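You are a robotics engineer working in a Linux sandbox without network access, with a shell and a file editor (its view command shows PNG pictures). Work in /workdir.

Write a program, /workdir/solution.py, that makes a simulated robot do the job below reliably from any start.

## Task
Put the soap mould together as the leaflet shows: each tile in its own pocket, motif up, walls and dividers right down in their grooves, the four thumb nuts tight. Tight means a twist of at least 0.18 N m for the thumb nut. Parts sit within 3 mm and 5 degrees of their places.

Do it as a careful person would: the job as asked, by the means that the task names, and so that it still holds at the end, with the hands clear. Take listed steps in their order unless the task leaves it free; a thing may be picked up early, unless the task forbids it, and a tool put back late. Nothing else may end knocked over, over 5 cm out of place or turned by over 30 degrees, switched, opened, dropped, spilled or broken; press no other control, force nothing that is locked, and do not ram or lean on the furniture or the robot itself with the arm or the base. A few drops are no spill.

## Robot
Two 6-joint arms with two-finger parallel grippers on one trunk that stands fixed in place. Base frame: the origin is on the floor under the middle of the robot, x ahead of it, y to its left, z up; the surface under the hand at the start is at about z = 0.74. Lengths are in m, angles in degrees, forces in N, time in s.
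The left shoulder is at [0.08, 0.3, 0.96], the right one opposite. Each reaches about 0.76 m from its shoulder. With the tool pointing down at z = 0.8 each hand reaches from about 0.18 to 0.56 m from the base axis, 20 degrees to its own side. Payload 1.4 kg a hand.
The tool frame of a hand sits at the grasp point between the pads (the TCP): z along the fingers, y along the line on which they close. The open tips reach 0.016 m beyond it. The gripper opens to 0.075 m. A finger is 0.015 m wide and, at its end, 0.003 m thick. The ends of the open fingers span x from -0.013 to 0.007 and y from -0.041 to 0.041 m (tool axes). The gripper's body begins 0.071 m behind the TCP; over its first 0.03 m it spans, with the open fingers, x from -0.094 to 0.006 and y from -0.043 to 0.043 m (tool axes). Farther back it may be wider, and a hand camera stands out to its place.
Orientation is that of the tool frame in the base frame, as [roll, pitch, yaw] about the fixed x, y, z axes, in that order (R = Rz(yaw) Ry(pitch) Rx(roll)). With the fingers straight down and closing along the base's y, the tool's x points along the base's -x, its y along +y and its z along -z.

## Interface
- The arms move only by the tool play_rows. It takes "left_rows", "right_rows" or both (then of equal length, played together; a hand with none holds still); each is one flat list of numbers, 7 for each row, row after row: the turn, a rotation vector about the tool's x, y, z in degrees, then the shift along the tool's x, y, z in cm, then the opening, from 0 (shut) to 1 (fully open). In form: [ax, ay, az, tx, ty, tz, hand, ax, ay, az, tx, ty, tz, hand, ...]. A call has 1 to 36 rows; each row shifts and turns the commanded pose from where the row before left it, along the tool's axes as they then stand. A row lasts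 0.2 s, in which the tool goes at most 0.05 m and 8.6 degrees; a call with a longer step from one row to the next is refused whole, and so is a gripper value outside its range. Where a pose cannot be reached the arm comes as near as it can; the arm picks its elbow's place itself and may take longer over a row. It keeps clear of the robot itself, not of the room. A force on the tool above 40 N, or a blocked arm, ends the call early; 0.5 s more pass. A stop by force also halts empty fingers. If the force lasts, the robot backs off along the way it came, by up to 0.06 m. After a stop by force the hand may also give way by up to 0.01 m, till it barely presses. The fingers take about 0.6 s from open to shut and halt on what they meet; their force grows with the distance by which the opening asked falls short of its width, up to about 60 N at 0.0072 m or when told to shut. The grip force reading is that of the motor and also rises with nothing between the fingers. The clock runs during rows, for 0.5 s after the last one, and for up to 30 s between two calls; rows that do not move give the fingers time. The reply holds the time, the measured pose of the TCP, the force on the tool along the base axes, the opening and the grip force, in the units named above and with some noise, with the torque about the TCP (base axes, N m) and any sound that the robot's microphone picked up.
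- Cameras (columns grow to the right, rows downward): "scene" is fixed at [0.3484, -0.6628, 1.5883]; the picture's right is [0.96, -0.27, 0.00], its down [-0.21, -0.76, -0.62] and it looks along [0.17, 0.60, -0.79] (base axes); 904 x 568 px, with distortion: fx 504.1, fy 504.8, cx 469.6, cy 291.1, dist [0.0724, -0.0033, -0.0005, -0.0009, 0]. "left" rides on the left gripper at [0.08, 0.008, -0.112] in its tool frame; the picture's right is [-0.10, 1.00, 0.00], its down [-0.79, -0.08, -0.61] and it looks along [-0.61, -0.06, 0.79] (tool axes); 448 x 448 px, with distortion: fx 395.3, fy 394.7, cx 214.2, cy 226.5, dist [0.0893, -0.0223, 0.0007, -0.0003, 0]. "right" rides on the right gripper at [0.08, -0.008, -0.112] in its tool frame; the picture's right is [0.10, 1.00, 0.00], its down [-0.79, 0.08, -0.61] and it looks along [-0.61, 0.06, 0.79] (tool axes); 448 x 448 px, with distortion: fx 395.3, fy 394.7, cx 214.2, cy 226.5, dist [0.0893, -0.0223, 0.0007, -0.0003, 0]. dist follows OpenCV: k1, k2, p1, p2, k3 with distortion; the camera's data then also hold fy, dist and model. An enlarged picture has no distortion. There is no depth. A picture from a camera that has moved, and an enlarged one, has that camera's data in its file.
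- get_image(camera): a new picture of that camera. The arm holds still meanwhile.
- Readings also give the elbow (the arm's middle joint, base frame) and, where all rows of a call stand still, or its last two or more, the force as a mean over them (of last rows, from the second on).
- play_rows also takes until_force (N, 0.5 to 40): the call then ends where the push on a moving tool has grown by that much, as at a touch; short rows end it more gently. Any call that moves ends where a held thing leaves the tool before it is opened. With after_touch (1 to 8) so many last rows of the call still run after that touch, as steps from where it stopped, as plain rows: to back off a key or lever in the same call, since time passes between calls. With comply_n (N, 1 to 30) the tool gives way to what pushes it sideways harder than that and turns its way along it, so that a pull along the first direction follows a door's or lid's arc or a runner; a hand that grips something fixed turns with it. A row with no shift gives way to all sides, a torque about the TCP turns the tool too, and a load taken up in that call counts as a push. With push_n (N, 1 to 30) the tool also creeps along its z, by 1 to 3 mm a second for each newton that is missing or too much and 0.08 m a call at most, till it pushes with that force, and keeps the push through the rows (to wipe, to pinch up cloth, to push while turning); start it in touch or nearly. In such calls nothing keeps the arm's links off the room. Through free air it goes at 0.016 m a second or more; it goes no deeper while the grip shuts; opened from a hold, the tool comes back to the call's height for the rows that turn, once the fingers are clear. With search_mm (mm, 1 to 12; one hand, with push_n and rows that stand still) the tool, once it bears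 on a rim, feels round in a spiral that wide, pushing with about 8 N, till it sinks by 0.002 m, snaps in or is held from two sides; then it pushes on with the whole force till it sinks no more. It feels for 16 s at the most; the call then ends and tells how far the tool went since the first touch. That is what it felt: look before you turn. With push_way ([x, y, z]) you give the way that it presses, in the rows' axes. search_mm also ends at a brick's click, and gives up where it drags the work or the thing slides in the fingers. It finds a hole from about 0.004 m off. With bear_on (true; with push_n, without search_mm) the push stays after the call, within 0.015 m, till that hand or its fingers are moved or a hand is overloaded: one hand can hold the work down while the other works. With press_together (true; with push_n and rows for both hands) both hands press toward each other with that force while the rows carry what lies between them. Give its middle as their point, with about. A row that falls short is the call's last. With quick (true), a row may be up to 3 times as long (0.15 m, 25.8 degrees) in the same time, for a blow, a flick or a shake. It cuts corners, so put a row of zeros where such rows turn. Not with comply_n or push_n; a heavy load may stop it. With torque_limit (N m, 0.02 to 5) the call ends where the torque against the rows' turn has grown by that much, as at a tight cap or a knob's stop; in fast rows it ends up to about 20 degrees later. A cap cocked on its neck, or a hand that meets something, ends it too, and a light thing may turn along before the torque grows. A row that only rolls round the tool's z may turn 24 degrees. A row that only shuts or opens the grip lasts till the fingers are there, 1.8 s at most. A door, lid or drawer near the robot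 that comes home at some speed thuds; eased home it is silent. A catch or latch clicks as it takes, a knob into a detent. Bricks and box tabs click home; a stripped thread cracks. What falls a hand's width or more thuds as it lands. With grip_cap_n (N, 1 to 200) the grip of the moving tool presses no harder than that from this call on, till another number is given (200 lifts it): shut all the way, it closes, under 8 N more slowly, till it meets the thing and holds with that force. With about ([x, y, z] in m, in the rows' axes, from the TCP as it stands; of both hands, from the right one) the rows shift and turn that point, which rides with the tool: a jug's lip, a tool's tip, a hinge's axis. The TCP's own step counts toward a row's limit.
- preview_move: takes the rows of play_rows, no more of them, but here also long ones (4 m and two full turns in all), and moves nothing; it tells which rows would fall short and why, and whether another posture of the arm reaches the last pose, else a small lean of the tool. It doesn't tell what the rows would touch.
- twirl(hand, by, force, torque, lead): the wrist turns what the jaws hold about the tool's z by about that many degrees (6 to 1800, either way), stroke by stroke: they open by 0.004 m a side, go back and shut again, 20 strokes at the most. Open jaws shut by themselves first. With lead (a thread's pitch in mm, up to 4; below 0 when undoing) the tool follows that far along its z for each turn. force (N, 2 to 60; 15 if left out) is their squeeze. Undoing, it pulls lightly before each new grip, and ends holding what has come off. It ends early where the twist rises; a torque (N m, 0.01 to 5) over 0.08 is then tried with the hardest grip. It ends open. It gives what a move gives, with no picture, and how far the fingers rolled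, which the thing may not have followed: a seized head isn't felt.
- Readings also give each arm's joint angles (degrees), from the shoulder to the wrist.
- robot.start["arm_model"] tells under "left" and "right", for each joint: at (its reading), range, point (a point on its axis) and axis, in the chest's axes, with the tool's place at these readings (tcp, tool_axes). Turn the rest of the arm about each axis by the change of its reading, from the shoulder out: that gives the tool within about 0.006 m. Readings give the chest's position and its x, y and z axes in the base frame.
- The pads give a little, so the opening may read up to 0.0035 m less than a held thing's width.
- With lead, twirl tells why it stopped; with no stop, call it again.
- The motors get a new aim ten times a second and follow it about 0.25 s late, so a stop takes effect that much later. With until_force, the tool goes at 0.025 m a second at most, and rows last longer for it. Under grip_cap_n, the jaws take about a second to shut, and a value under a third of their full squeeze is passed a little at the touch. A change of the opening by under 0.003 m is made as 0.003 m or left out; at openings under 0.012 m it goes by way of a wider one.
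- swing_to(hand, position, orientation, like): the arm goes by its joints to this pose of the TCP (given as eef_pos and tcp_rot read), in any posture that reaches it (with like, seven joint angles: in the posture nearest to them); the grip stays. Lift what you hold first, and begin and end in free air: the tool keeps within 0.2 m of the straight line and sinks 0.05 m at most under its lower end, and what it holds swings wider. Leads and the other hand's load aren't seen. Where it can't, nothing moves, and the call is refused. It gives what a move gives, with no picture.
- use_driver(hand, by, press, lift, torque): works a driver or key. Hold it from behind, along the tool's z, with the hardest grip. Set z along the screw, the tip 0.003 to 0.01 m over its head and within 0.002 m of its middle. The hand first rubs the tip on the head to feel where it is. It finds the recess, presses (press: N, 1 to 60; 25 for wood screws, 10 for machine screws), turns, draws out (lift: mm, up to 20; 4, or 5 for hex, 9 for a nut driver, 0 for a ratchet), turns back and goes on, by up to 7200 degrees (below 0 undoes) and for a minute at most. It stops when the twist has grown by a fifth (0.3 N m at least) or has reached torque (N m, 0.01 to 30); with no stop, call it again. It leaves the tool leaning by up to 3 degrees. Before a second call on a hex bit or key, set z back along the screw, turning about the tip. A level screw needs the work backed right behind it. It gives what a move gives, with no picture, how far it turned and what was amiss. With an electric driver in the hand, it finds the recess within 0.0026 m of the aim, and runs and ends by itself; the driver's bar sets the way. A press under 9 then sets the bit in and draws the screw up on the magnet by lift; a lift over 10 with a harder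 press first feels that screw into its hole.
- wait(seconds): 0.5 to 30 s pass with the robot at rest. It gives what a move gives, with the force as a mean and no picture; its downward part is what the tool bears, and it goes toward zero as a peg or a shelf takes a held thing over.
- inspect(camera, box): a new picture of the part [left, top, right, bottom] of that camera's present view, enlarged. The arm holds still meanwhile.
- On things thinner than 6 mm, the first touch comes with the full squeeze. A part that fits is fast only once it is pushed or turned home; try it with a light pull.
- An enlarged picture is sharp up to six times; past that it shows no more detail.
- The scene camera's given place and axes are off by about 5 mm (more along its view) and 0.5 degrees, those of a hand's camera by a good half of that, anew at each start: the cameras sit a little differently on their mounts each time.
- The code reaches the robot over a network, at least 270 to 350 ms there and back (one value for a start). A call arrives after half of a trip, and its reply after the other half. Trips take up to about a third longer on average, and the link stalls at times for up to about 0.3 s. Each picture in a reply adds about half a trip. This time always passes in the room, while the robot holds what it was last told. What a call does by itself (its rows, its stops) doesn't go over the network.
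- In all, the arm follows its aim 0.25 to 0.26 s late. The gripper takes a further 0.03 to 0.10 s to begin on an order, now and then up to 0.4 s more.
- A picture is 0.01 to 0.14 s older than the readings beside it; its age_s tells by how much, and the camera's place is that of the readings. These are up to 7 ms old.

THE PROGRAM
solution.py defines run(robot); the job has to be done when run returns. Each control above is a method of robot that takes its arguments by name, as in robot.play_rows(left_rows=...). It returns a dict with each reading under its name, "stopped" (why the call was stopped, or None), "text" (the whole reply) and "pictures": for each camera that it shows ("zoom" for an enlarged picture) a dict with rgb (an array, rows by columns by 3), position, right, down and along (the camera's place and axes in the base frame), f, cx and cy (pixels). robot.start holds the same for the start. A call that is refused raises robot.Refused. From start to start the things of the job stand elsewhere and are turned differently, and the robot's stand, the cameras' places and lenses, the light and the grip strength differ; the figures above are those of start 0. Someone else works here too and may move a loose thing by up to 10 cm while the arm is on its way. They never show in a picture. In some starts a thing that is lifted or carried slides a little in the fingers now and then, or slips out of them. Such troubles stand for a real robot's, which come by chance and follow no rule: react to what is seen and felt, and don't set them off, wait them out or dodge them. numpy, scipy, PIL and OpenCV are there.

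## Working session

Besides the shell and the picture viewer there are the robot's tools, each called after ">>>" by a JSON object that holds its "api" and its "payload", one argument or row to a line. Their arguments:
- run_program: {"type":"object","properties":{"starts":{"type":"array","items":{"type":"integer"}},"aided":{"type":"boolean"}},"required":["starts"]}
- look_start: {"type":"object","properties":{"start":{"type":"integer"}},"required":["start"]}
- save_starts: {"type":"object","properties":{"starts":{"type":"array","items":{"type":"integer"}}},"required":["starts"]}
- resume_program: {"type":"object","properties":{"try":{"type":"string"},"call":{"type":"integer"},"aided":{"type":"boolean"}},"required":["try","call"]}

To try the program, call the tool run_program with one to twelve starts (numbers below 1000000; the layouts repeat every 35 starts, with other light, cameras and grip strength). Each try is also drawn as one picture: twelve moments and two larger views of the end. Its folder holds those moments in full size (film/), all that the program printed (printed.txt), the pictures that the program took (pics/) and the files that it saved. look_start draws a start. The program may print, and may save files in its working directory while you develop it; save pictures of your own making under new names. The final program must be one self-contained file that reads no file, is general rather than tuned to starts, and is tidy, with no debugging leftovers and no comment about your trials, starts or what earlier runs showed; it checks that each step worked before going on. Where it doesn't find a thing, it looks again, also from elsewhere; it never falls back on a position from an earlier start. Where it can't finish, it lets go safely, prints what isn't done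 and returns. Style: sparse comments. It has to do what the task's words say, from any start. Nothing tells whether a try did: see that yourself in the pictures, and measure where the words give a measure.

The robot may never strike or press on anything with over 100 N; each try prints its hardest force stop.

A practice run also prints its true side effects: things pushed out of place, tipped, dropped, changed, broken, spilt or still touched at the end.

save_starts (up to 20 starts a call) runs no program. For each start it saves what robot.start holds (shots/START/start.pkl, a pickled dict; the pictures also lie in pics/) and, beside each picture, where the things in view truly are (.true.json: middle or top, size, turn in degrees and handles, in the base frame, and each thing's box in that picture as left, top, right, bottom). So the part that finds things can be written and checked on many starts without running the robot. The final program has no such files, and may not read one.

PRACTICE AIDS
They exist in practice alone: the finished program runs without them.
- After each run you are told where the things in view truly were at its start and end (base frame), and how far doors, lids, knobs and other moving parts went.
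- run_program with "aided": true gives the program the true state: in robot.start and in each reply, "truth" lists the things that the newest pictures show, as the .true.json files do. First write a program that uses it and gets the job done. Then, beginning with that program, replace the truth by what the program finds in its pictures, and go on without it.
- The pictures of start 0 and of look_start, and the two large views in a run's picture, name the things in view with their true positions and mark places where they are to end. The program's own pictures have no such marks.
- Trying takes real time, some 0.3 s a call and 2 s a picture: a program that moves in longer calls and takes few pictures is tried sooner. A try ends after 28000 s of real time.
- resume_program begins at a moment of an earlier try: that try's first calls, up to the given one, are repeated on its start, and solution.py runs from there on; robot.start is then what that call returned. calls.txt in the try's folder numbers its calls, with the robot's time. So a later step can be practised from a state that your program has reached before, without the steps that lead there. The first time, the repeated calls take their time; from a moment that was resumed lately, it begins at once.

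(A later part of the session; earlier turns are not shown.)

```bash
cd /workdir && ls && wc -l src/*.py dev/*.py
```

```text
dev
pics
runs
shots
solution.py
src
src_bak1
start0
   125 src/00_geometry.py
   185 src/10_shapes.py
   251 src/20_vision.py
   247 src/30_arm.py
   496 src/40_plan.py
   223 src/50_find.py
   280 src/60_job.py
   234 src/70_hands.py
   220 src/80_job.py
     5 dev/build.py
    21 dev/c1.py
    56 dev/c10.py
    19 dev/c11.py
    12 dev/c12.py
    16 dev/c13.py
    19 dev/c14.py
    26 dev/c15.py
    14 dev/c16.py
    37 dev/c2.py
    25 dev/c3.py
    26 dev/c4.py
    24 dev/c5.py
    12 dev/c6.py
    29 dev/c7.py
     7 dev/c8.py
    12 dev/c9.py
    24 dev/core.py
    14 dev/d1.py
    82 dev/debug.py
    31 dev/e1.py
    32 dev/e2.py
    44 dev/e3.py
    13 dev/e4.py
    35 dev/e5.py
    22 dev/e6.py
    32 dev/f1.py
    60 dev/f2.py
    22 dev/g1.py
    50 dev/g2.py
    57 dev/g3.py
    85 dev/geofit.py
    24 dev/h1.py
    10 dev/h2.py
    21 dev/h3.py
    11 dev/h4.py
    11 dev/h5.py
    15 dev/h6.py
     9 dev/h7.py
    26 dev/k0.py
    11 dev/k1.py
    14 dev/k2.py
    29 dev/layouts.py
    89 dev/lib0.py
    25 dev/m2.py
    16 dev/m3.py
    48 dev/mock.py
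    26 dev/p1.py
    12 dev/p2.py
    17 dev/p3.py
    12 dev/p4.py
    19 dev/s0.py
    13 dev/sheet.py
     9 dev/show.py
    10 dev/sv.py
    30 dev/t1.py
    28 dev/t2.py
    19 dev/t3.py
    22 dev/t4.py
  3800 total
```

```bash
cd /workdir && cat src/00_geometry.py src/10_shapes.py
```

```text
"""Assembles the soap mould with two soft arms, guided by edge models fitted to the cameras' pictures."""
import functools
import itertools
import math

import cv2
import numpy as np

MM = 0.001
DEG = np.pi / 180
TABLE = 0.74
UP = np.array([0.0, 0.0, 1.0])
RNG = np.random.default_rng(0)


# ---------------------------------------------------------------- poses

def turn(vector):
    return cv2.Rodrigues(np.asarray(vector, float))[0]


def rotvec(R):
    w = np.array([R[2, 1] - R[1, 2], R[0, 2] - R[2, 0], R[1, 0] - R[0, 1]]) / 2
    sine, cosine = np.linalg.norm(w), (np.trace(R) - 1) / 2
    if sine > 1e-6:
        return w / sine * np.arctan2(sine, cosine)
    return w if cosine > 0 else cv2.Rodrigues(np.ascontiguousarray(R))[0].ravel()


def pose(R=None, p=(0, 0, 0)):
    T = np.eye(4)
    if R is not None:
        T[:3, :3] = R
    T[:3, 3] = p
    return T


def shift(x=0.0, y=0.0, z=0.0):
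    return pose(None, (x, y, z))


def flat(x, y, z, yaw):
    return pose(turn((0, 0, yaw)), (x, y, z))


inverse = np.linalg.inv


def apply(T, points):
    return np.asarray(points, float) @ T[:3, :3].T + T[:3, 3]


def from_twist(x):
    return pose(turn(x[3:]), x[:3])


def to_twist(T):
    return np.r_[T[:3, 3], rotvec(T[:3, :3])]


def about(point, vector):
    R = turn(vector)
    return pose(R, point - R @ point)


def yaw_of(T):
    return np.arctan2(T[1, 0], T[0, 0])


def wrap(angle, period=2 * np.pi):
    return (angle + period / 2) % period - period / 2


def unit(v):
    return v / (np.linalg.norm(v, axis=-1, keepdims=True) + 1e-12)


def between(A, B, share):
    return pose(A[:3, :3] @ turn(share * rotvec(A[:3, :3].T @ B[:3, :3])), A[:3, 3] + share * (B[:3, 3] - A[:3, 3]))


def line(A, B, step, angle=6 * DEG):
    """Evenly spaced poses after A, up to B."""
    count = int(max(np.array(gap(A, B)) / (step, angle))) + 1
    return [between(A, B, (i + 1) / count) for i in range(count)]


def downward(yaw, tilt=0.0, p=(0, 0, 0)):
    """A tool that points down, its camera looking towards yaw; tilt swings the fingers that way."""
    return pose(turn((0, 0, yaw)) @ turn((0, -tilt, 0)) @ np.diag([-1.0, 1.0, -1.0]), p)


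def gap(A, B):
    D = inverse(A) @ B
    return np.linalg.norm(D[:3, 3]), np.linalg.norm(rotvec(D[:3, :3]))


def spread(xyz, degrees):
    """Standard deviations of a pose, from millimetres and degrees."""
    return np.r_[np.ones(3) * xyz * MM, np.ones(3) * degrees * DEG]


def on_table(xy, degrees):
    return spread(np.r_[np.ones(2) * xy, 0], (0, 0, degrees))


class Node:
    """A frame whose pose is given relative to a parent frame."""

    def __init__(self, T, parent=None):
        self.T, self.parent = T, parent

    @property
    def world(self):
        return self.T if self.parent is None else self.parent.world @ self.T

    def chain(self):
        return [self] + (self.parent.chain() if self.parent else [])

    def attach(self, parent):
        W = self.world
        self.parent = parent
        self.T = W if parent is None else inverse(parent.world) @ W


# ---------------------------------------------------------------- the parts' shapes (given in mm)

class Shape:
    """Boxes for hiding and collisions, and points along the edges for finding the part in pictures."""

    def __init__(self, size, boxes):
        self.size = np.array(size) * MM
        self.boxes = np.array(boxes, float).reshape(-1, 3, 2) * MM
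        self.hull = np.c_[self.boxes[:, :, 0].min(0), self.boxes[:, :, 1].max(0)][None]
        self.points = np.zeros((0, 18))
        self.rods = []

    def add(self, p, tangent, n1, n2, w1, w2, weight, margin, step=0.5):
        rank = (np.arange(len(p)) - len(p) // 2) * 0.618034 % 1
        columns = (p * MM, tangent, n1, n2, w1 * MM, w2 * MM, weight, np.c_[margin] * MM, rank[:, None], step * MM)
        rows = np.hstack([np.broadcast_to(c, (len(p), np.shape(c)[-1] if np.ndim(c) else 1)) for c in columns])
        self.points = np.vstack([self.points, rows])

    def edge(self, a, b, n1, n2, w1, w2, weight=1.0):
        a, b = np.array(a, float), np.array(b, float)
        length = np.linalg.norm(b - a)
        step = 0.5 if length < 60 else 1.0
        s = np.arange(step / 2, length, step)
        self.add(a + s[:, None] * unit(b - a), unit(b - a), n1, n2, w1, w2, weight, np.minimum(s, length - s), step)

    def prism(self, outline, low, high, axes=np.eye(3), hollow=False, lower=0.6):
        """The outline runs anticlockwise round a solid; a hollow is cut down from a face at height high."""
        outline = np.array(outline, float)[::-1 if hollow else 1]
        sides = np.roll(outline, -1, 0) - outline
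        lengths = np.linalg.norm(sides, axis=1)
        normals = unit(np.c_[sides[:, 1], -sides[:, 0], 0 * lengths]) @ axes
        width, up = np.ptp(outline, axis=0).min(), axes[2]
        for i, a in enumerate(outline):
            b = a + sides[i]
            at = lambda c, h: np.r_[c, h] @ axes
            self.edge(at(a, high), at(b, high), up, normals[i], width, high - low)
            self.edge(at(a, low), at(b, low), up if hollow else -up, normals[i], width, high - low, lower)
            if np.cross(normals[i - 1], normals[i]) @ np.cross(axes[0], axes[1]) > 0:
                self.edge(at(a, low), at(a, high), normals[i - 1], normals[i], lengths[i - 1], lengths[i], 0.8)
        return self

    def ring(self, x, y, z, radius, side=0, weight=1.0, face=UP):
        a = np.arange(0, 2 * np.pi, 0.4 / radius)
        out = np.c_[np.cos(a), np.sin(a), 0 * a]
        self.add((x, y, z) + radius * out, np.cross(UP, out), face, out * side if side else face, 99, 99, weight, 99 + a, 0.4)
        return self

    def rod(self, x, y, radius, low, high):
        self.rods.append(np.array([x, y, radius, low, high]) * MM)
        return self

    def samples(self, eye):
        rows = [self.points]
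        for x, y, radius, low, high in self.rods:
            z = np.arange(low, high, 0.5 * MM)
            away = np.array([x, y, 0]) - eye * (1, 1, 0)
            for side in unit(np.cross(UP, away)) * [[1], [-1]]:
                row = np.tile(np.r_[(x, y, 0) + radius * side, UP, side, side, 1, 1, 0.7, 1, 0, 0.5 * MM], (len(z), 1))
                row[:, 2], row[:, 16] = z, np.arange(len(z)) * 0.618034 % 1
                rows.append(row)
        return np.vstack(rows)


def rectangle(width, depth, x=0.0, y=0.0):
    return [(x + i * width / 2, y + j * depth / 2) for i, j in ((-1, -1), (1, -1), (1, 1), (-1, 1))]


def notched(length, low, high, notches):
    """A rectangle's outline with notches (middle, width, depth) in its upper side, and the rectangles that fill it."""
    outline, fill, right = [(-length / 2, low), (length / 2, low), (length / 2, high)], [], length / 2
    for middle, width, depth in sorted(notches, reverse=True):
        a, b = middle + width / 2, middle - width / 2
        outline += [(a, high), (a, high - depth), (b, high - depth), (b, high)]
        fill += [(a, right, low, high), (b, a, low, high - depth)]
        right = b
    return outline + [(-length / 2, high)], fill + [(-length / 2, right, low, high)]


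def block(x, y, z):
    return Shape((x, y, z), [(-x / 2, x / 2, -y / 2, y / 2, 0, z)]).prism(rectangle(x, y), 0, z)


def wall(length, thickness, grooves):
    outline, fill = notched(length, -thickness / 2, thickness / 2, grooves)
    return Shape((length, thickness, 50), [f + (0, 50) for f in fill]).prism(outline, 0, 50)


def divider(length, slots, from_above):
    outline, fill = notched(length, 0 if from_above else -50, 50 if from_above else 0, [(s, 6.4, 25) for s in slots])
    boxes = [(a, b, -2.5, 2.5) + ((c, d) if from_above else (-d, -c)) for a, b, c, d in fill]
    axes = np.array([[1, 0, 0], [0, 0, 1 if from_above else -1], [0, 1, 0]], float)
    return Shape((length, 5, 50), boxes).prism(outline, -2.5, 2.5, axes, lower=1.0)


FEET, PLATE, POCKET_DEPTH, STUD_TOP = 3.6, 20, 5.4, 91
RACK_SLOTS = (-0.04, 0, 0.04)
STUDS = [(x, y) for y in (83.5, -83.5) for x in (-104, 104)]
POCKETS = {'pink': (-57, 38.5), 'yellow': (0, 38.5), 'teal': (57, 38.5),
           'purple': (-57, -38.5), 'orange': (0, -38.5), 'blue': (57, -38.5)}


def base_shape():
    floor = PLATE - POCKET_DEPTH
    boxes = [(-130, 130, -100, 100, 0, floor)]
    boxes += [(a, b, -100, 100, floor, PLATE) for a, b in ((-130, -82.8), (-31.2, -25.8), (25.8, 31.2), (82.8, 130))]
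    boxes += [(-130, 130, a, b, floor, PLATE) for a, b in ((-100, -74.3), (-2.7, 2.7), (74.3, 100))]
    boxes += [(x - 2.5, x + 2.5, y - 2.5, y + 2.5, PLATE, STUD_TOP - 1) for x, y in STUDS]
    shape = Shape((260, 200, PLATE), boxes).prism(rectangle(260, 200), FEET, PLATE, lower=0.6)
    for x, y in POCKETS.values():
        shape.prism(rectangle(51.6, 71.6, x, y), floor, PLATE, hollow=True, lower=0.3)
    for x, y in STUDS:
        shape.rod(x, y, 2.9, PLATE + 2, STUD_TOP - 1.5).ring(x, y, STUD_TOP, 2.0, weight=0.4)
    for a, b in (((-45, -100), (-45, -93.8)), ((-45, -93.8), (45, -93.8)), ((45, -93.8), (45, -100))):
        shape.edge((*a, PLATE), (*b, PLATE), UP, UP, 99, 99)
    return shape


def rack_shape():
    outline, fill = notched(110, 0, 20, [(y / MM, 6.4, 14) for y in RACK_SLOTS])
    axes = np.array([[0, 1, 0], [0, 0, 1], [1, 0, 0]], float)
    return Shape((120, 110, 20), [(-60, 60) + f for f in fill]).prism(outline, -60, 60, axes, lower=1.0)


def nut_shape():
    discs = [(-r * c, r * c, -r * s, r * s, low, high) for r, low, high in ((12.1, 5.5, 15), (7, 0, 5.5))
             for c, s in ((0.97, 0.24), (0.83, 0.56), (0.56, 0.83), (0.24, 0.97))]
    shape = Shape((24, 24, 15), discs).ring(0, 0, 15, 11.8, side=1).ring(0, 0, 15, 3.25, weight=1.5)
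    shape.ring(0, 0, 5.5, 12.1, side=1, weight=0.6, face=-UP).ring(0, 0, 0, 7, side=1, weight=0.5, face=-UP)
    return shape.rod(0, 0, 12.2, 6, 14).rod(0, 0, 7.1, 0.5, 5)


def open_fingers_shape():
    """The outline of the open fingers as a hand's camera sees it, in the tool's frame."""
    outline = np.array([(6.4, 14.6, -29.6), (6.4, 11.4, -21.6), (6.4, 7.8, -13.6), (6.4, 6.2, -5.6), (6.4, 4.8, 2.4),
                        (6.4, 3.4, 10.4), (6.4, 2.7, 14.4), (6.4, 0, 14.4), (0.4, 0, 14.7), (-4.6, 0, 14.5),
                        (-8.6, 0, 10.2), (-13.6, 0, 4.9), (-21.6, 0, -5.6), (-31.6, 0, -21.8)]) + (0, 37.5, 0)
    shape, facing = Shape((0, 0, 0), [0] * 6), np.array([0.6, 0, -0.8])
    for points in (outline, outline * (1, -1, 1)):
            shape.edge(a, b, facing, facing, 99, 99)
    shape.points[:, 15] = 1
    return shape


SHAPES = {
    'fingers': open_fingers_shape(),
    'base': base_shape(),
    'tile': block(70, 50, 14),
    'long wall': wall(244, 18, [(-89, 13.2, 5), (-28.5, 6.2, 4), (28.5, 6.2, 4), (89, 13.2, 5)])
    .ring(-104, 0, 50, 3.5).ring(104, 0, 50, 3.5),
    'end wall': wall(157, 12, [(0, 6.2, 4)]),
    'long divider': divider(172, (-28.5, 28.5), True),
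    'cross divider': divider(155, (0,), False),
    'bar': block(196, 34, 10).ring(-83.5, 0, 10, 4.1).ring(83.5, 0, 10, 4.1),
    'nut': nut_shape(),
    'rack': rack_shape(),
    'deck': Shape((0, 0, 0), [(-200, 176, -465, 465, 50, 126), (-20, 120, 235, 365, 126, 330), (-20, 120, -365, -235, 126, 330)]),
    'upper arm': Shape((0, 0, 0), [(-30, 70, -55, 55, -50, 310)]),
    'forearm': Shape((0, 0, 0), [(-85, 75, -60, 60, 215, 340), (-85, 10, -50, 50, 340, 550)]),
    'wrist': Shape((0, 0, 0), [(-85, 5, -50, 50, 470, 625), (-145, -85, -36, 36, 545, 620)]),
    'hand': Shape((0, 0, 0), [(-86, -2, -42, 42, -210, -100), (-97, 8, -55, 55, -100, -55), (0, 100, -22, 22, -142, -106)]),
    'finger': Shape((0, 0, 0), [(-13, 8, 0, 5, 7, 17), (-23, 8, 0, 7, -3, 7), (-35, 8, 0, 9, -13, -3), (-46, 8, 0, 13, -23, -13),
                                (-67, 8, 0, 20, -37, -23), (-97, 8, 0, 28, -55, -37)]),
}


class Thing(Node):
    def __init__(self, kind, T, name=None, parent=None):
        super().__init__(T, parent)
        self.kind, self.name, self.shape = kind, name or kind, SHAPES[kind]


DECK = Thing('deck', shift(z=TABLE))


def blocked(eye, points, boxes):
    """Which of the sight lines from the eye to the points pass through a box."""
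    way = points - eye
    way = np.where(abs(way) < 1e-9, 1e-9, way)
    t = (boxes[None] - eye[None, None, :, None]) / way[:, None, :, None]
    enter = np.minimum(t[..., 0], t[..., 1]).max(2)
    leave = np.maximum(t[..., 0], t[..., 1]).min(2)
    return ((enter < leave) & (enter < 1) & (leave > 0)).any(1)
```

```bash
cd /workdir && cat src/20_vision.py src/30_arm.py
```

```text
# ---------------------------------------------------------------- fitting shapes to pictures

# Sections of a finger: height, back and front along the tool's x, and thickness, in mm.
FINGER = np.array([(15.5, -5, 6.5, 2.4), (8, -12, 6.5, 3.8), (0, -20, 6.5, 5.3), (-13, -33, 6.5, 8), (-22, -44, 6.5, 12),
                   (-37, -66, 6.5, 19), (-47, -96, 6.5, 26), (-60, -96, 6.5, 28)]) * MM
DIRECTIONS = 12


def corners(box):
    return np.array(list(itertools.product(*box)))


class View:
    """A picture, the frame of the camera that took it, and what hides the scene in it."""

    def __init__(self, picture, camera, screens=(), doubt=spread(1.3, 0.22)):
        self.rgb, self.camera, self.screens = picture['rgb'], camera, [DECK, *screens]
        self.f = np.array([picture['f'], picture.get('fy', picture['f'])])
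        self.centre = np.array([picture['cx'], picture['cy']])
        self.dist = picture.get('dist')
        self.size = np.array(self.rgb.shape[1::-1])
        self.free = np.ones(self.rgb.shape[:2], np.uint8)
        tone = cv2.GaussianBlur(100 * np.log(self.rgb + np.float32(60)), (0, 0), 0.8)
        self.slopes = [cv2.Sobel(tone, cv2.CV_32F, *d, scale=16).astype(np.int16) for d in ((1, 0), (0, 1))]
        self.lines, self.doubt = None, doubt

    def frozen(self):
        self.camera = Node(self.camera.world)
        return self

    def pixels(self, X):
        x = X[..., :2] / np.maximum(X[..., 2:], 1e-3)
        if self.dist is not None:
            k1, k2, p1, p2 = self.dist[:4]
            r = np.minimum((x * x).sum(-1, keepdims=True), 2.0)
            x = x * (1 + k1 * r + k2 * r * r + 2 * x @ np.array([[p2], [p1]])) + r * (p2, p1)
        return x * self.f + self.centre

    def project(self, points):
        return self.pixels(apply(inverse(self.camera.world), points))

    def on_plane(self, uv, height):
        x = (uv - self.centre) / self.f
        for _ in range(4):
            x = x + (uv - self.pixels(np.c_[x, np.ones(len(x))])) / self.f
        C = self.camera.world
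        rays = np.c_[x, np.ones(len(x))] @ C[:3, :3].T
        return C[:2, 3] + rays[:, :2] * (height - C[2, 3]) / np.minimum(rays[:, 2:], -1e-3)

    def inside(self, uv, border=3):
        within = ((uv > border) & (uv < self.size - 1 - border)).all(-1)
        i = np.clip(np.round(uv), 0, self.size - 1).astype(int)
        return within & (self.free[i[..., 1], i[..., 0]] > 0)

    def mask_gripper(self, opening, margin=1.2 * MM):
        hulls = [corners([(-0.096, -0.001), (-0.06, 0.06), (-0.085, -0.059)])]
        for side in (1, -1):
            rings = [[(x, side * (opening / 2 + y), z) for x in (back, front) for y in (0, thick)]
                     for z, back, front, thick in FINGER]
            hulls += [np.array(a + b) for a, b in zip(rings, rings[1:])]
        for hull in hulls:
            uv = self.pixels(apply(inverse(self.camera.T), hull))
            cv2.fillConvexPoly(self.free, cv2.convexHull(np.clip(uv, -9999, 9999).astype(np.int32)), 0)
        size = 2 * int(margin / 0.14 * self.f[0]) + 3
        self.free = cv2.erode(self.free, np.ones((size, size), np.uint8))
        return self

    @functools.lru_cache(maxsize=14)
    def edge_maps(self, blur):
        """How much of an edge there is near each pixel (in hundredths), for each direction, less the local average."""
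        gx, gy = (g / np.float32(128) for g in self.slopes)
        xx, yy, xy = (np.einsum('ijk,ijk->ij', a, b) for a, b in ((gx, gx), (gy, gy), (gx, gy)))
        strength = np.sqrt(xx + yy)
        bins = (np.arctan2(2 * xy, xx - yy) * (DIRECTIONS / 2 / np.pi)) % DIRECTIONS
        ridge = np.maximum(strength - cv2.blur(strength, (7, 7)), 0)
        ridge *= self.free / (ridge + 1.5) * (100 * math.hypot(blur, 0.8))
        maps = np.zeros((DIRECTIONS, *(self.size[::-1] + 2)), np.int16)
        for k in range(DIRECTIONS):
            layer = ridge * np.clip(abs(abs(bins - k) - DIRECTIONS / 2) - (DIRECTIONS / 2 - 1.4), 0, 1)
            maps[k, 1:-1, 1:-1] = cv2.GaussianBlur(layer, (0, 0), blur) - cv2.blur(layer, (25, 25))
        return np.clip(maps, -127, 127).astype(np.int8)


class Edges:
    """The points on some things' edges that a view should show."""

    def __init__(self, view, things, others, spacing):
        self.view = view
        eye, to_camera = view.camera.world[:3, 3], inverse(view.camera.world)
        solids = [(inverse(t.world), t.shape) for t in {*things, *others, *view.screens}]
        rows, owner = [np.zeros((0, 7))], []
        for k, thing in enumerate(things):
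            W = thing.world
            local_eye = apply(inverse(W), eye)
            S = thing.shape.samples(local_eye)
            X = apply(to_camera @ W, S[:, :3])
            sight = unit(local_eye - S[:, :3])
            scale = view.f[0] / np.maximum(X[:, 2], 1e-3)
            across = np.cross(S[:, 3:6], sight)
            along = np.linalg.norm(across, axis=1) * scale
            facing = np.c_[(S[:, 6:9] * sight).sum(1), (S[:, 9:12] * sight).sum(1)]
            keep = (X[:, 2] > 0.03) & (S[:, 16] < S[:, 17] * along / spacing) & (S[:, 15] * along > 1.2)
            keep &= (facing.max(1) > -0.1) & view.inside(view.pixels(X))
            S, facing, scale = S[keep], facing[keep], scale[keep]
            narrow = ((facing > 0) & (facing * S[:, 12:14] * scale[:, None] < 3) & (S[:, 12:14] < 0.09)).any(1)
            probe = apply(W, S[:, :3] + 0.25 * MM * (S[:, 6:9] + S[:, 9:12]))
            seen = probe[:, 2] > TABLE - 0.02
            for to_local, solid in solids:
                local, origin = apply(to_local, probe), apply(to_local, eye)
                near = np.flatnonzero(seen & blocked(origin, local, solid.hull))
                seen[near[blocked(origin, local[near], solid.boxes)]] = False
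            weight = S[:, 14] * np.where(narrow, 0.25, 1)
            rows.append(np.c_[S[:, :6], weight][seen])
            owner += [k] * int(seen.sum())
        rows = np.vstack(rows)
        self.things, self.owner = things, np.array(owner, int)
        self.local, self.tangent, self.weight = rows[:, :3], rows[:, 3:6], rows[:, 6]

    def locate(self, priors):
        """Their pixels, their normals in the picture, and how the pixels move with the free frames."""
        view, C = self.view, self.view.camera.world
        W = np.array([t.world for t in self.things])[self.owner]
        X = np.einsum('nij,nj->ni', W[:, :3, :3], self.local) + W[:, :3, 3]
        Xc = apply(inverse(C), X)
        self.uv = view.pixels(Xc)
        lens = np.zeros((len(X), 2, 3))
        lens[:, 0, 0] = lens[:, 1, 1] = 1
        lens[:, :, 2] = -Xc[:, :2] / Xc[:, 2:]
        lens = (lens * (view.f[0] / Xc[:, 2, None, None])) @ C[:3, :3].T
        t = unit(np.einsum('nij,njk,nk->ni', lens, W[:, :3, :3], self.tangent))
        self.normal = np.c_[-t[:, 1], t[:, 0]]
        blocks = []
        for node, root in priors.items():
            sign = np.array([node in t.chain() for t in self.things])[self.owner] - 1.0 * (node in view.camera.chain())
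            N = node.world
            motion = np.concatenate([lens, np.cross((X - N[:3, 3])[:, None], lens)], 2)
            blocks.append(sign[:, None, None] * (motion @ (np.kron(np.eye(2), N[:3, :3]) @ root)))
        self.jacobian = np.concatenate(blocks, 2) if blocks else np.zeros((len(X), 2, 0))
        return self

    def score(self, steps, blur):
        maps = self.view.edge_maps(blur)
        pick = slice(None, None, 1 + len(self.uv) * len(steps) // 1000000)
        layer = np.round(np.arctan2(self.normal[pick, 1], self.normal[pick, 0]) / np.pi * DIRECTIONS).astype(int)
        J, steps = self.jacobian[pick].astype(np.float32), steps.astype(np.float32)
        u, v = (np.clip(self.uv[pick, i, None].astype(np.float32) + 1.5 + J[:, i] @ steps.T, 0, self.view.size[i] + 1)
                .astype(np.int32) for i in (0, 1))
        return (self.weight[pick] * pick.step / 100).astype(np.float32) @ maps[layer[:, None] % DIRECTIONS, v, u]

    def measure(self, reach):
        """The offset of the picture's edge from each point along its normal, and how clear that edge is."""
        s = np.arange(-reach - 1, reach + 1.1, 0.5)
        grid = (self.uv[:, None] + self.normal[:, None] * s[:, None]).astype(np.float32)
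        gx, gy = (cv2.remap(g, grid[..., 0], grid[..., 1], cv2.INTER_CUBIC) / 128 for g in self.view.slopes)
        nx, ny = self.normal.T[:, :, None, None]
        across, along = (np.linalg.norm(g, axis=2) for g in (gx * nx + gy * ny, gy * nx - gx * ny))
        a, b, c = across[:, :-2], across[:, 1:-1], across[:, 2:]
        clear = np.clip(b - 1.5 * along[:, 1:-1] - 0.5 * across.min(1, keepdims=True), 0, None)
        clear = clear / (clear + 2.5) * ((b >= a) & (b > c))
        i = np.arange(len(b)), (clear * np.exp(-0.5 * (s[1:-1] / reach) ** 2 * 2)).argmax(1)
        self.offset = s[1:-1][i[1]] + 0.25 * np.clip((a[i] - c[i]) / np.minimum(a[i] - 2 * b[i] + c[i], -1e-6), -2, 2)
        self.clear = clear[i] * self.view.inside(self.uv + self.normal * self.offset[:, None], 2)
        return self


class Fit:
    """Moves the frames in priors (frame: spread, or a root of its covariance) so that the things match the views."""

    def __init__(self, views, things, priors, others=(), spacing=5.0):
        self.views, self.things, self.others, self.spacing = views, list(things), list(others), spacing
        self.priors = {n: np.diag(p)[:, p > 0] if p.ndim == 1 else p for n, p in priors.items()}
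        ends = np.cumsum([0] + [p.shape[1] for p in self.priors.values()])
        self.slices = {n: slice(a, b) for n, a, b in zip(self.priors, ends, ends[1:])}
        self.start = {n: n.T.copy() for n in self.priors}
        self.x = np.zeros(ends[-1])
        self.covariance = np.eye(len(self.x))
        self.edges = []

    def put(self, x):
        self.x = x
        for node, root in self.priors.items():
            node.T = self.start[node] @ from_twist(root @ x[self.slices[node]])

    def undo(self):
        self.put(0 * self.x)

    def collect(self, things=None, views=None):
        edges = [Edges(view, things or self.things, self.things + self.others, self.spacing) for view in views or self.views]
        self.edges = [e for e in edges if len(e.owner)]

    def search(self, nodes=None, things=None, count=4000):
        """Tries poses from all over the prior, and closes in on the best of them."""
        nodes = nodes or list(self.priors)
        self.collect(things, [view for view in self.views if {*nodes} & {*view.camera.chain()}] if len(nodes) == 1 else None)
        if not self.edges:
            return self
        free = np.zeros(len(self.x), bool)
        for node in nodes:
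            free[self.slices[node]] = True
        J = np.vstack([e.locate(self.priors).jacobian.reshape(-1, len(free)) for e in self.edges])[:, free]
        power, axes = np.linalg.eigh(2 * J.T @ J / len(J))
        reach = np.sqrt(np.maximum(power, 1e-9))
        tries = RNG.normal(size=(count, free.sum())) * 1.2 @ axes.T - self.x[free]
        tries[0] = 0
        for blur, keep in ((4.0, 60), (4.0, 40), (2.0, 25), (2.0, 15), (1.0, 8), (1.0, 1))[2 * (reach.max() < 5):]:
            steps = np.zeros((len(tries), len(free)))
            steps[:, free] = tries
            value = sum(e.score(steps, blur) for e in self.edges) - 0.5 * ((self.x + steps) ** 2).sum(1)
            best, open_ = [], np.ones(len(tries), bool)
            while open_.any() and len(best) < keep:
                best.append(tries[np.where(open_, value, -np.inf).argmax()])
                open_ &= np.linalg.norm((tries - best[-1]) @ axes * reach, axis=1) > 0.5 * blur
            jitter = RNG.normal(size=(len(best), 1500 // len(best), free.sum())) * np.minimum(0.45 * blur / reach, 0.6)
            jitter[:, 0] = 0
            tries = (np.array(best)[:, None] + jitter @ axes.T).reshape(-1, free.sum())
        x = self.x.copy()
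        x[free] += best[0]
        self.put(x)
        return self

    def refine(self, reaches=(3.0, 2.0, 1.5)):
        self.collect()
        for reach in reaches if self.edges else ():
            J = np.vstack([np.einsum('ni,nik->nk', e.locate(self.priors).normal, e.jacobian) for e in self.edges])
            offset = np.concatenate([e.measure(reach).offset for e in self.edges])
            trust = np.concatenate([e.weight * e.clear for e in self.edges]) / 0.6 ** 2
            step = np.zeros(len(self.x))
            for _ in range(4):
                w = trust / (1 + ((offset - J @ step) / (0.35 * reach)) ** 2) ** 2
                H = J.T @ (J * w[:, None]) + np.eye(len(step))
                step = np.linalg.solve(H, J.T @ (w * offset) - self.x)
            self.covariance = np.linalg.inv(H)
            self.put(self.x + step)
        for e in self.edges:
            e.locate({}).measure(1.5)
        return self

    def support(self, thing=None):
        """The share of the expected edge points that the pictures bear out, and their number."""
        found = total = 0.0
        for e in self.edges:
            w = e.weight * np.array([thing in (None, t) for t in e.things])[e.owner]
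            found += w @ (np.minimum(e.clear / 0.4, 1) * np.exp(-0.5 * (e.offset / 0.8) ** 2))
            total += w.sum()
        return found / max(total, 1e-9), total

    def error(self, node):
        root, s = self.priors[node], self.slices[node]
        return root @ self.covariance[s, s] @ root.T


# ---------------------------------------------------------------- the arms

LIMITS = np.array([(-148, 173), (-88, 118), (2, 175), (-88, 88), (2, 178), (-118, 118)]) * DEG
STRAIGHTEST, ELBOW_PLAY = 26 * DEG, 8.5 * DEG
WIDEST = 0.075


class Trouble(Exception):
    """A step did not work."""


def camera_pose(picture):
    return pose(np.c_[picture['right'], picture['down'], picture['along']], picture['position'])


def hand_things(T, opening):
    return [Thing('hand', T)] + [Thing('finger', T @ np.diag([1, side, 1, 1]) @ shift(y=opening / 2)) for side in (1, -1)]


class Arm:
    """The readings' kinematics, and a calibrated copy of them that tells where the tool truly is."""

    def __init__(self, name):
        self.name, self.side = name, 1 if name == 'left' else -1
        s = self.side
        self.foot = np.array([0.06, 0.3 * s, 0.96])
        self.pivots = self.foot + [(0, 0, 0), (0.02, 0, 0), (0.02, 0, 0.264), (-0.04, 0, 0.509), (-0.04, 0, 0.583),
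                                   (-0.04, 0, 0.583), (0.004, -0.1663 * s, 0.583)]
        self.axes = np.array([(0, 0, -s), (0, 1, 0), (0, 1, 0), (0, 1, 0), (-s, 0, 0), (0, 1, 0)], float)
        self.home = pose(np.array([(1, 0, 0), (0, 0, -s), (0, s, 0)]), self.pivots[6])
        self.screws = np.zeros((6, 4, 4))
        for screw, axis, pivot in zip(self.screws, self.axes, self.pivots):
            screw[:3, :3], screw[:3, 3] = np.cross(np.eye(3), axis), np.cross(pivot, axis)
        along = unit(np.array([-0.6092, -0.0596 * s, 0.7908]))
        right = unit(np.cross(along, UP))
        self.tool = Node(np.eye(4))
        self.camera = Node(pose(np.c_[right, np.cross(along, right), along], (0.08, 0.0078 * s, -0.112)), self.tool)
        self.q = self.read = self.aim = self.opening = self.held = self.width = None
        self.asked, self.tries = WIDEST, 0
        self.forget()

    def forget(self):
        self.sightings, self.flaws, self.doubt, self.fix = [], np.zeros(48), np.eye(48), np.eye(4)
        self.links = self.flawed_links(self.flaws)

    def flawed_links(self, flaws):
        """Each link is a little out of shape, and each joint reads off."""
        twists = flaws[:42].reshape(7, 6) * np.vstack([spread(10, 0.4), [spread(0.8, 0.15)] * 5, spread(1.5, 0.3)])
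        twists[:6, 3:] += self.axes * (flaws[42:] * (0.7, 0.7, 1, 3, 2, 2) * DEG)[:, None]
        twists[:2, 4] += np.array([-0.7, 0.8]) * DEG
        return [shift(*p) @ from_twist(x) @ shift(*-p) for p, x in zip(self.pivots, twists)]

    def forward(self, q, links=None):
        q = np.asarray(q)[..., None, None]
        T = np.eye(4)
        for i, screw in enumerate(self.screws):
            if links:
                T = T @ links[i]
            T = T @ (np.eye(4) + np.sin(q[..., i, :, :]) * screw + (1 - np.cos(q[..., i, :, :])) * screw @ screw)
        return (T @ links[6] if links else T) @ self.home

    def limbs(self, q):
        T, parts = np.eye(4), []
        for kind, screw, angle in zip((None, 'upper arm', 'forearm', 'wrist'), self.screws, self.true_posture(q, self.links)):
            T = T @ (np.eye(4) + np.sin(angle) * screw + (1 - np.cos(angle)) * screw @ screw)
            parts += [Thing(kind, T @ shift(*self.foot))] if kind else []
        return parts

    def body(self):
        return self.limbs(self.q) + hand_things(self.tool.T, self.opening)

    def backward(self, T):
        x, z = T[..., :3, 0], T[..., :3, 2]
        wrist = T[..., :3, 3] - 0.1663 * z - 0.044 * x - self.foot
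        out = unit(wrist * (1, 1, 0))
        dot = lambda a, b: (a * b).sum(-1)
        pitch = np.arctan2(dot(z, out), z[..., 2]) % (2 * np.pi)
        level = out * np.cos(pitch)[..., None] - UP * np.sin(pitch)[..., None]
        r, h = dot(wrist, out) - 0.02 - 0.074 * np.sin(pitch), wrist[..., 2] - 0.074 * np.cos(pitch)
        upper, fore = 0.264, np.hypot(0.06, 0.245)
        bend = np.arccos(np.clip((r * r + h * h - upper ** 2 - fore ** 2) / (2 * upper * fore), -1, 1))
        q2 = np.arctan2(r, h) - np.arctan2(fore * np.sin(bend), upper + fore * np.cos(bend))
        q3 = bend + np.arctan2(0.06, 0.245)
        return np.stack([-self.side * np.arctan2(out[..., 1], out[..., 0]), q2, q3, pitch - q2 - q3,
                         np.arccos(np.clip(-self.side * dot(z, np.cross(UP, out)), -1, 1)),
                         -self.side * np.arctan2(dot(np.cross(level, x), z), dot(level, x))], -1)

    def true_posture(self, q, links):
        """The wrist sags, and the elbow is never farther from its reading than its play."""
        sagged, pitch = np.array(q), np.sum(q[..., 1:4], -1)
        sagged[..., 3] += 0.8 * DEG * np.sin(pitch)
        sagged[..., 4] -= 0.5 * DEG * np.cos(pitch) * np.cos(q[..., 4])
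        true = self.backward(self.forward(sagged, links))
        excess = np.clip(true[..., 2], q[..., 2] - ELBOW_PLAY, q[..., 2] + ELBOW_PLAY) - true[..., 2]
        return true + excess[..., None] * (0, -0.49, 1, -0.51, 0, 0)

    def truly(self, q):
        return self.fix @ self.forward(self.true_posture(q, self.links))

    def solve(self, T):
        """The joint readings at which the tool truly has this pose (or these poses)."""
        q = true = self.backward(inverse(self.fix) @ np.asarray(T))
        for _ in range(5):
            q = q + wrap(true - self.true_posture(q, self.links))
        q[..., 2] = np.where(true[..., 2] < STRAIGHTEST - ELBOW_PLAY, 0, q[..., 2])
        return q

    def ease(self, q):
        """How far the posture is from the nearest joint limit and from the stretched arm."""
        return np.minimum(np.minimum(q - LIMITS[:, 0], LIMITS[:, 1] - q).min(-1) - 2 * DEG, q[..., 2] - STRAIGHTEST)

    def take(self, read):
        self.read = read
        self.tool.T = self.truly(self.q) @ inverse(self.forward(self.q)) @ read

    def keep_fix(self):
        """Keeps what a fit has made of the tool's pose as a correction for the moves nearby."""
        fitted = self.tool.T
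        self.fix = np.eye(4)
        self.take(self.read)
        self.fix, self.tool.T = fitted @ inverse(self.tool.T), fitted

    def linearise(self, q):
        """The camera's pose, and how it changes with the flaws."""
        C = self.forward(self.true_posture(q, self.links)) @ self.camera.T
        back = inverse(C)
        D = np.array([back @ self.forward(self.true_posture(q, self.flawed_links(self.flaws + step))) @ self.camera.T
                      for step in 1e-3 * np.eye(48)])
        return C, np.moveaxis(np.concatenate([D[..., :3, 3], D[..., (2, 0, 1), (1, 2, 0)]], -1), 0, -1) / 1e-3

    def camera_doubt(self, q):
        J = self.linearise(q)[1]
        return J @ self.doubt @ np.swapaxes(J, -1, -2) + np.diag(spread(0.8, 0.15) ** 2)

    def learn(self, camera, covariance):
        """Takes the camera's fitted pose as a sighting, and fits the flaws to all sightings."""
        seen = camera @ inverse(self.read @ self.camera.T) @ self.forward(self.q) @ self.camera.T
        self.sightings.append((self.q, seen, inverse(np.linalg.cholesky(covariance + np.diag(spread(0.6, 0.12) ** 2)))))
        qs, seen, whiten = map(np.array, zip(*self.sightings))
        for _ in range(2):
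            C, J = self.linearise(qs)
            r = np.einsum('nij,nj->ni', whiten, [to_twist(D) for D in inverse(C) @ seen])
            w = 1 / np.sqrt(1 + (r * r).mean(1) / 9) if _ else np.ones(len(r))
            J, r = (w[:, None, None] * whiten @ J).reshape(-1, 48), (w[:, None] * r).ravel()
            self.doubt = inverse(J.T @ J + np.eye(48))
            self.flaws = self.flaws + self.doubt @ (J.T @ r - self.flaws)
            self.links = self.flawed_links(self.flaws)
        self.take(self.read)


class Rig:
    """Talks to the robot."""

    def __init__(self, robot):
        self.robot = robot
        self.left, self.right = self.arms = Arm('left'), Arm('right')
        self.scene = Node(camera_pose(robot.start['pictures']['scene']))
        self.update(robot.start)

    def other(self, arm):
        return self.arms[arm is self.left]

    def update(self, reply):
        self.reply = reply
        for arm in self.arms:
            roll, pitch, yaw = np.array(reply[arm.name + '_tcp_rot']) * DEG
            arm.q = np.delete(reply[arm.name + '_joint angles'], 2) * DEG
            arm.take(pose(turn((0, 0, yaw)) @ turn((0, pitch, 0)) @ turn((roll, 0, 0)), reply[arm.name + '_eef_pos']))
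            arm.opening = reply[arm.name + '_opening']
            arm.aim = arm.read
        return reply

    def play(self, paths, **options):
        """Plays paths of poses, given as the readings would have them, and tells why they were stopped, if so."""
        paths = {arm: line(arm.aim, path[0], 0.04, 8 * DEG) + list(path[1:]) for arm, path in paths.items()}
        count = max(map(len, paths.values()))
        for first in range(0, count, 36):
            rows, aims = {}, {}
            for arm, path in paths.items():
                poses = [arm.aim] + [path[min(i, len(path) - 1)] for i in range(first, min(first + 36, count))]
                steps = np.array([to_twist(inverse(a) @ b) for a, b in zip(poses, poses[1:])])
                table = np.c_[steps[:, 3:] / DEG, steps[:, :3] * 100, np.full(len(steps), arm.asked / WIDEST)]
                rows[arm.name + '_rows'], aims[arm] = np.round(table, 5).ravel().tolist(), poses[-1]
            stopped = self.update(self.robot.play_rows(**rows, **options))['stopped']
            for arm in self.arms:
                if arm.held and arm.opening < 0.6 * arm.width:
                    raise Trouble(f'the {arm.held.name} slipped out of the fingers')
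            if stopped:
                return stopped
            if first + 36 < count:
                for arm, aim in aims.items():
                    arm.aim = aim

    def rows_through(self, arm, postures, step=0.04):
        """Poses for a way through these postures, straight in the joints' space."""
        path, last = [], arm.q
        for q in postures:
            fine = arm.forward(np.linspace(last, q, 9))
            lengths = [max(np.array(gap(a, b)) / (step, 7.5 * DEG)) for a, b in zip(fine, fine[1:])]
            path += list(arm.forward(np.linspace(last, q, int(8 * max(lengths)) + 2)[1:]))
            last = q
        return path

    def rows_along(self, arm, poses, step):
        """Poses for a way that is truly straight between these poses."""
        path = [arm.tool.T]
        for T in poses:
            path += line(path[-1], T, step)
        return self.reachable(arm, path[1:])

    def reachable(self, arm, poses):
        """True poses as the readings would have them."""
        postures = arm.solve(poses)
        if arm.ease(postures).min() < -6 * DEG:
            raise Trouble(f'the {arm.name} arm cannot reach there')
        return list(arm.forward(postures))

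    def follow(self, paths, **options):
        stopped = self.play(paths, **options)
        if stopped:
            raise Trouble(stopped)

    def move(self, arm, *poses, step=0.02, **options):
        self.follow({arm: self.rows_along(arm, poses, step)}, **options)

    def settle(self, arm, T, within=0.7 * MM, lever=0.05, tries=3):
        """Corrects the tool's pose till it is that near, for points as far from it as the lever."""
        for _ in range(tries):
            offset, angle = gap(arm.tool.T, T)
            if np.hypot(offset, angle * lever) < within:
                break
            self.move(arm, T)

    def grip(self, widths, **options):
        for arm, width in widths.items():
            arm.asked = float(np.clip(width, 0, WIDEST))
        self.play({arm: [arm.read] * (3 if arm.asked == 0 else 1) for arm in widths}, **options)

    def picture(self, camera, box=None):
        if box is None:
            return self.robot.get_image(camera=camera)['pictures'][camera]
        return self.robot.inspect(camera=camera, box=[int(round(b)) for b in box])['pictures']['zoom']

    def look(self, arm, box=None):
        return View(self.picture(arm.name, box), arm.camera, self.other(arm).body()).mask_gripper(arm.opening)
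```

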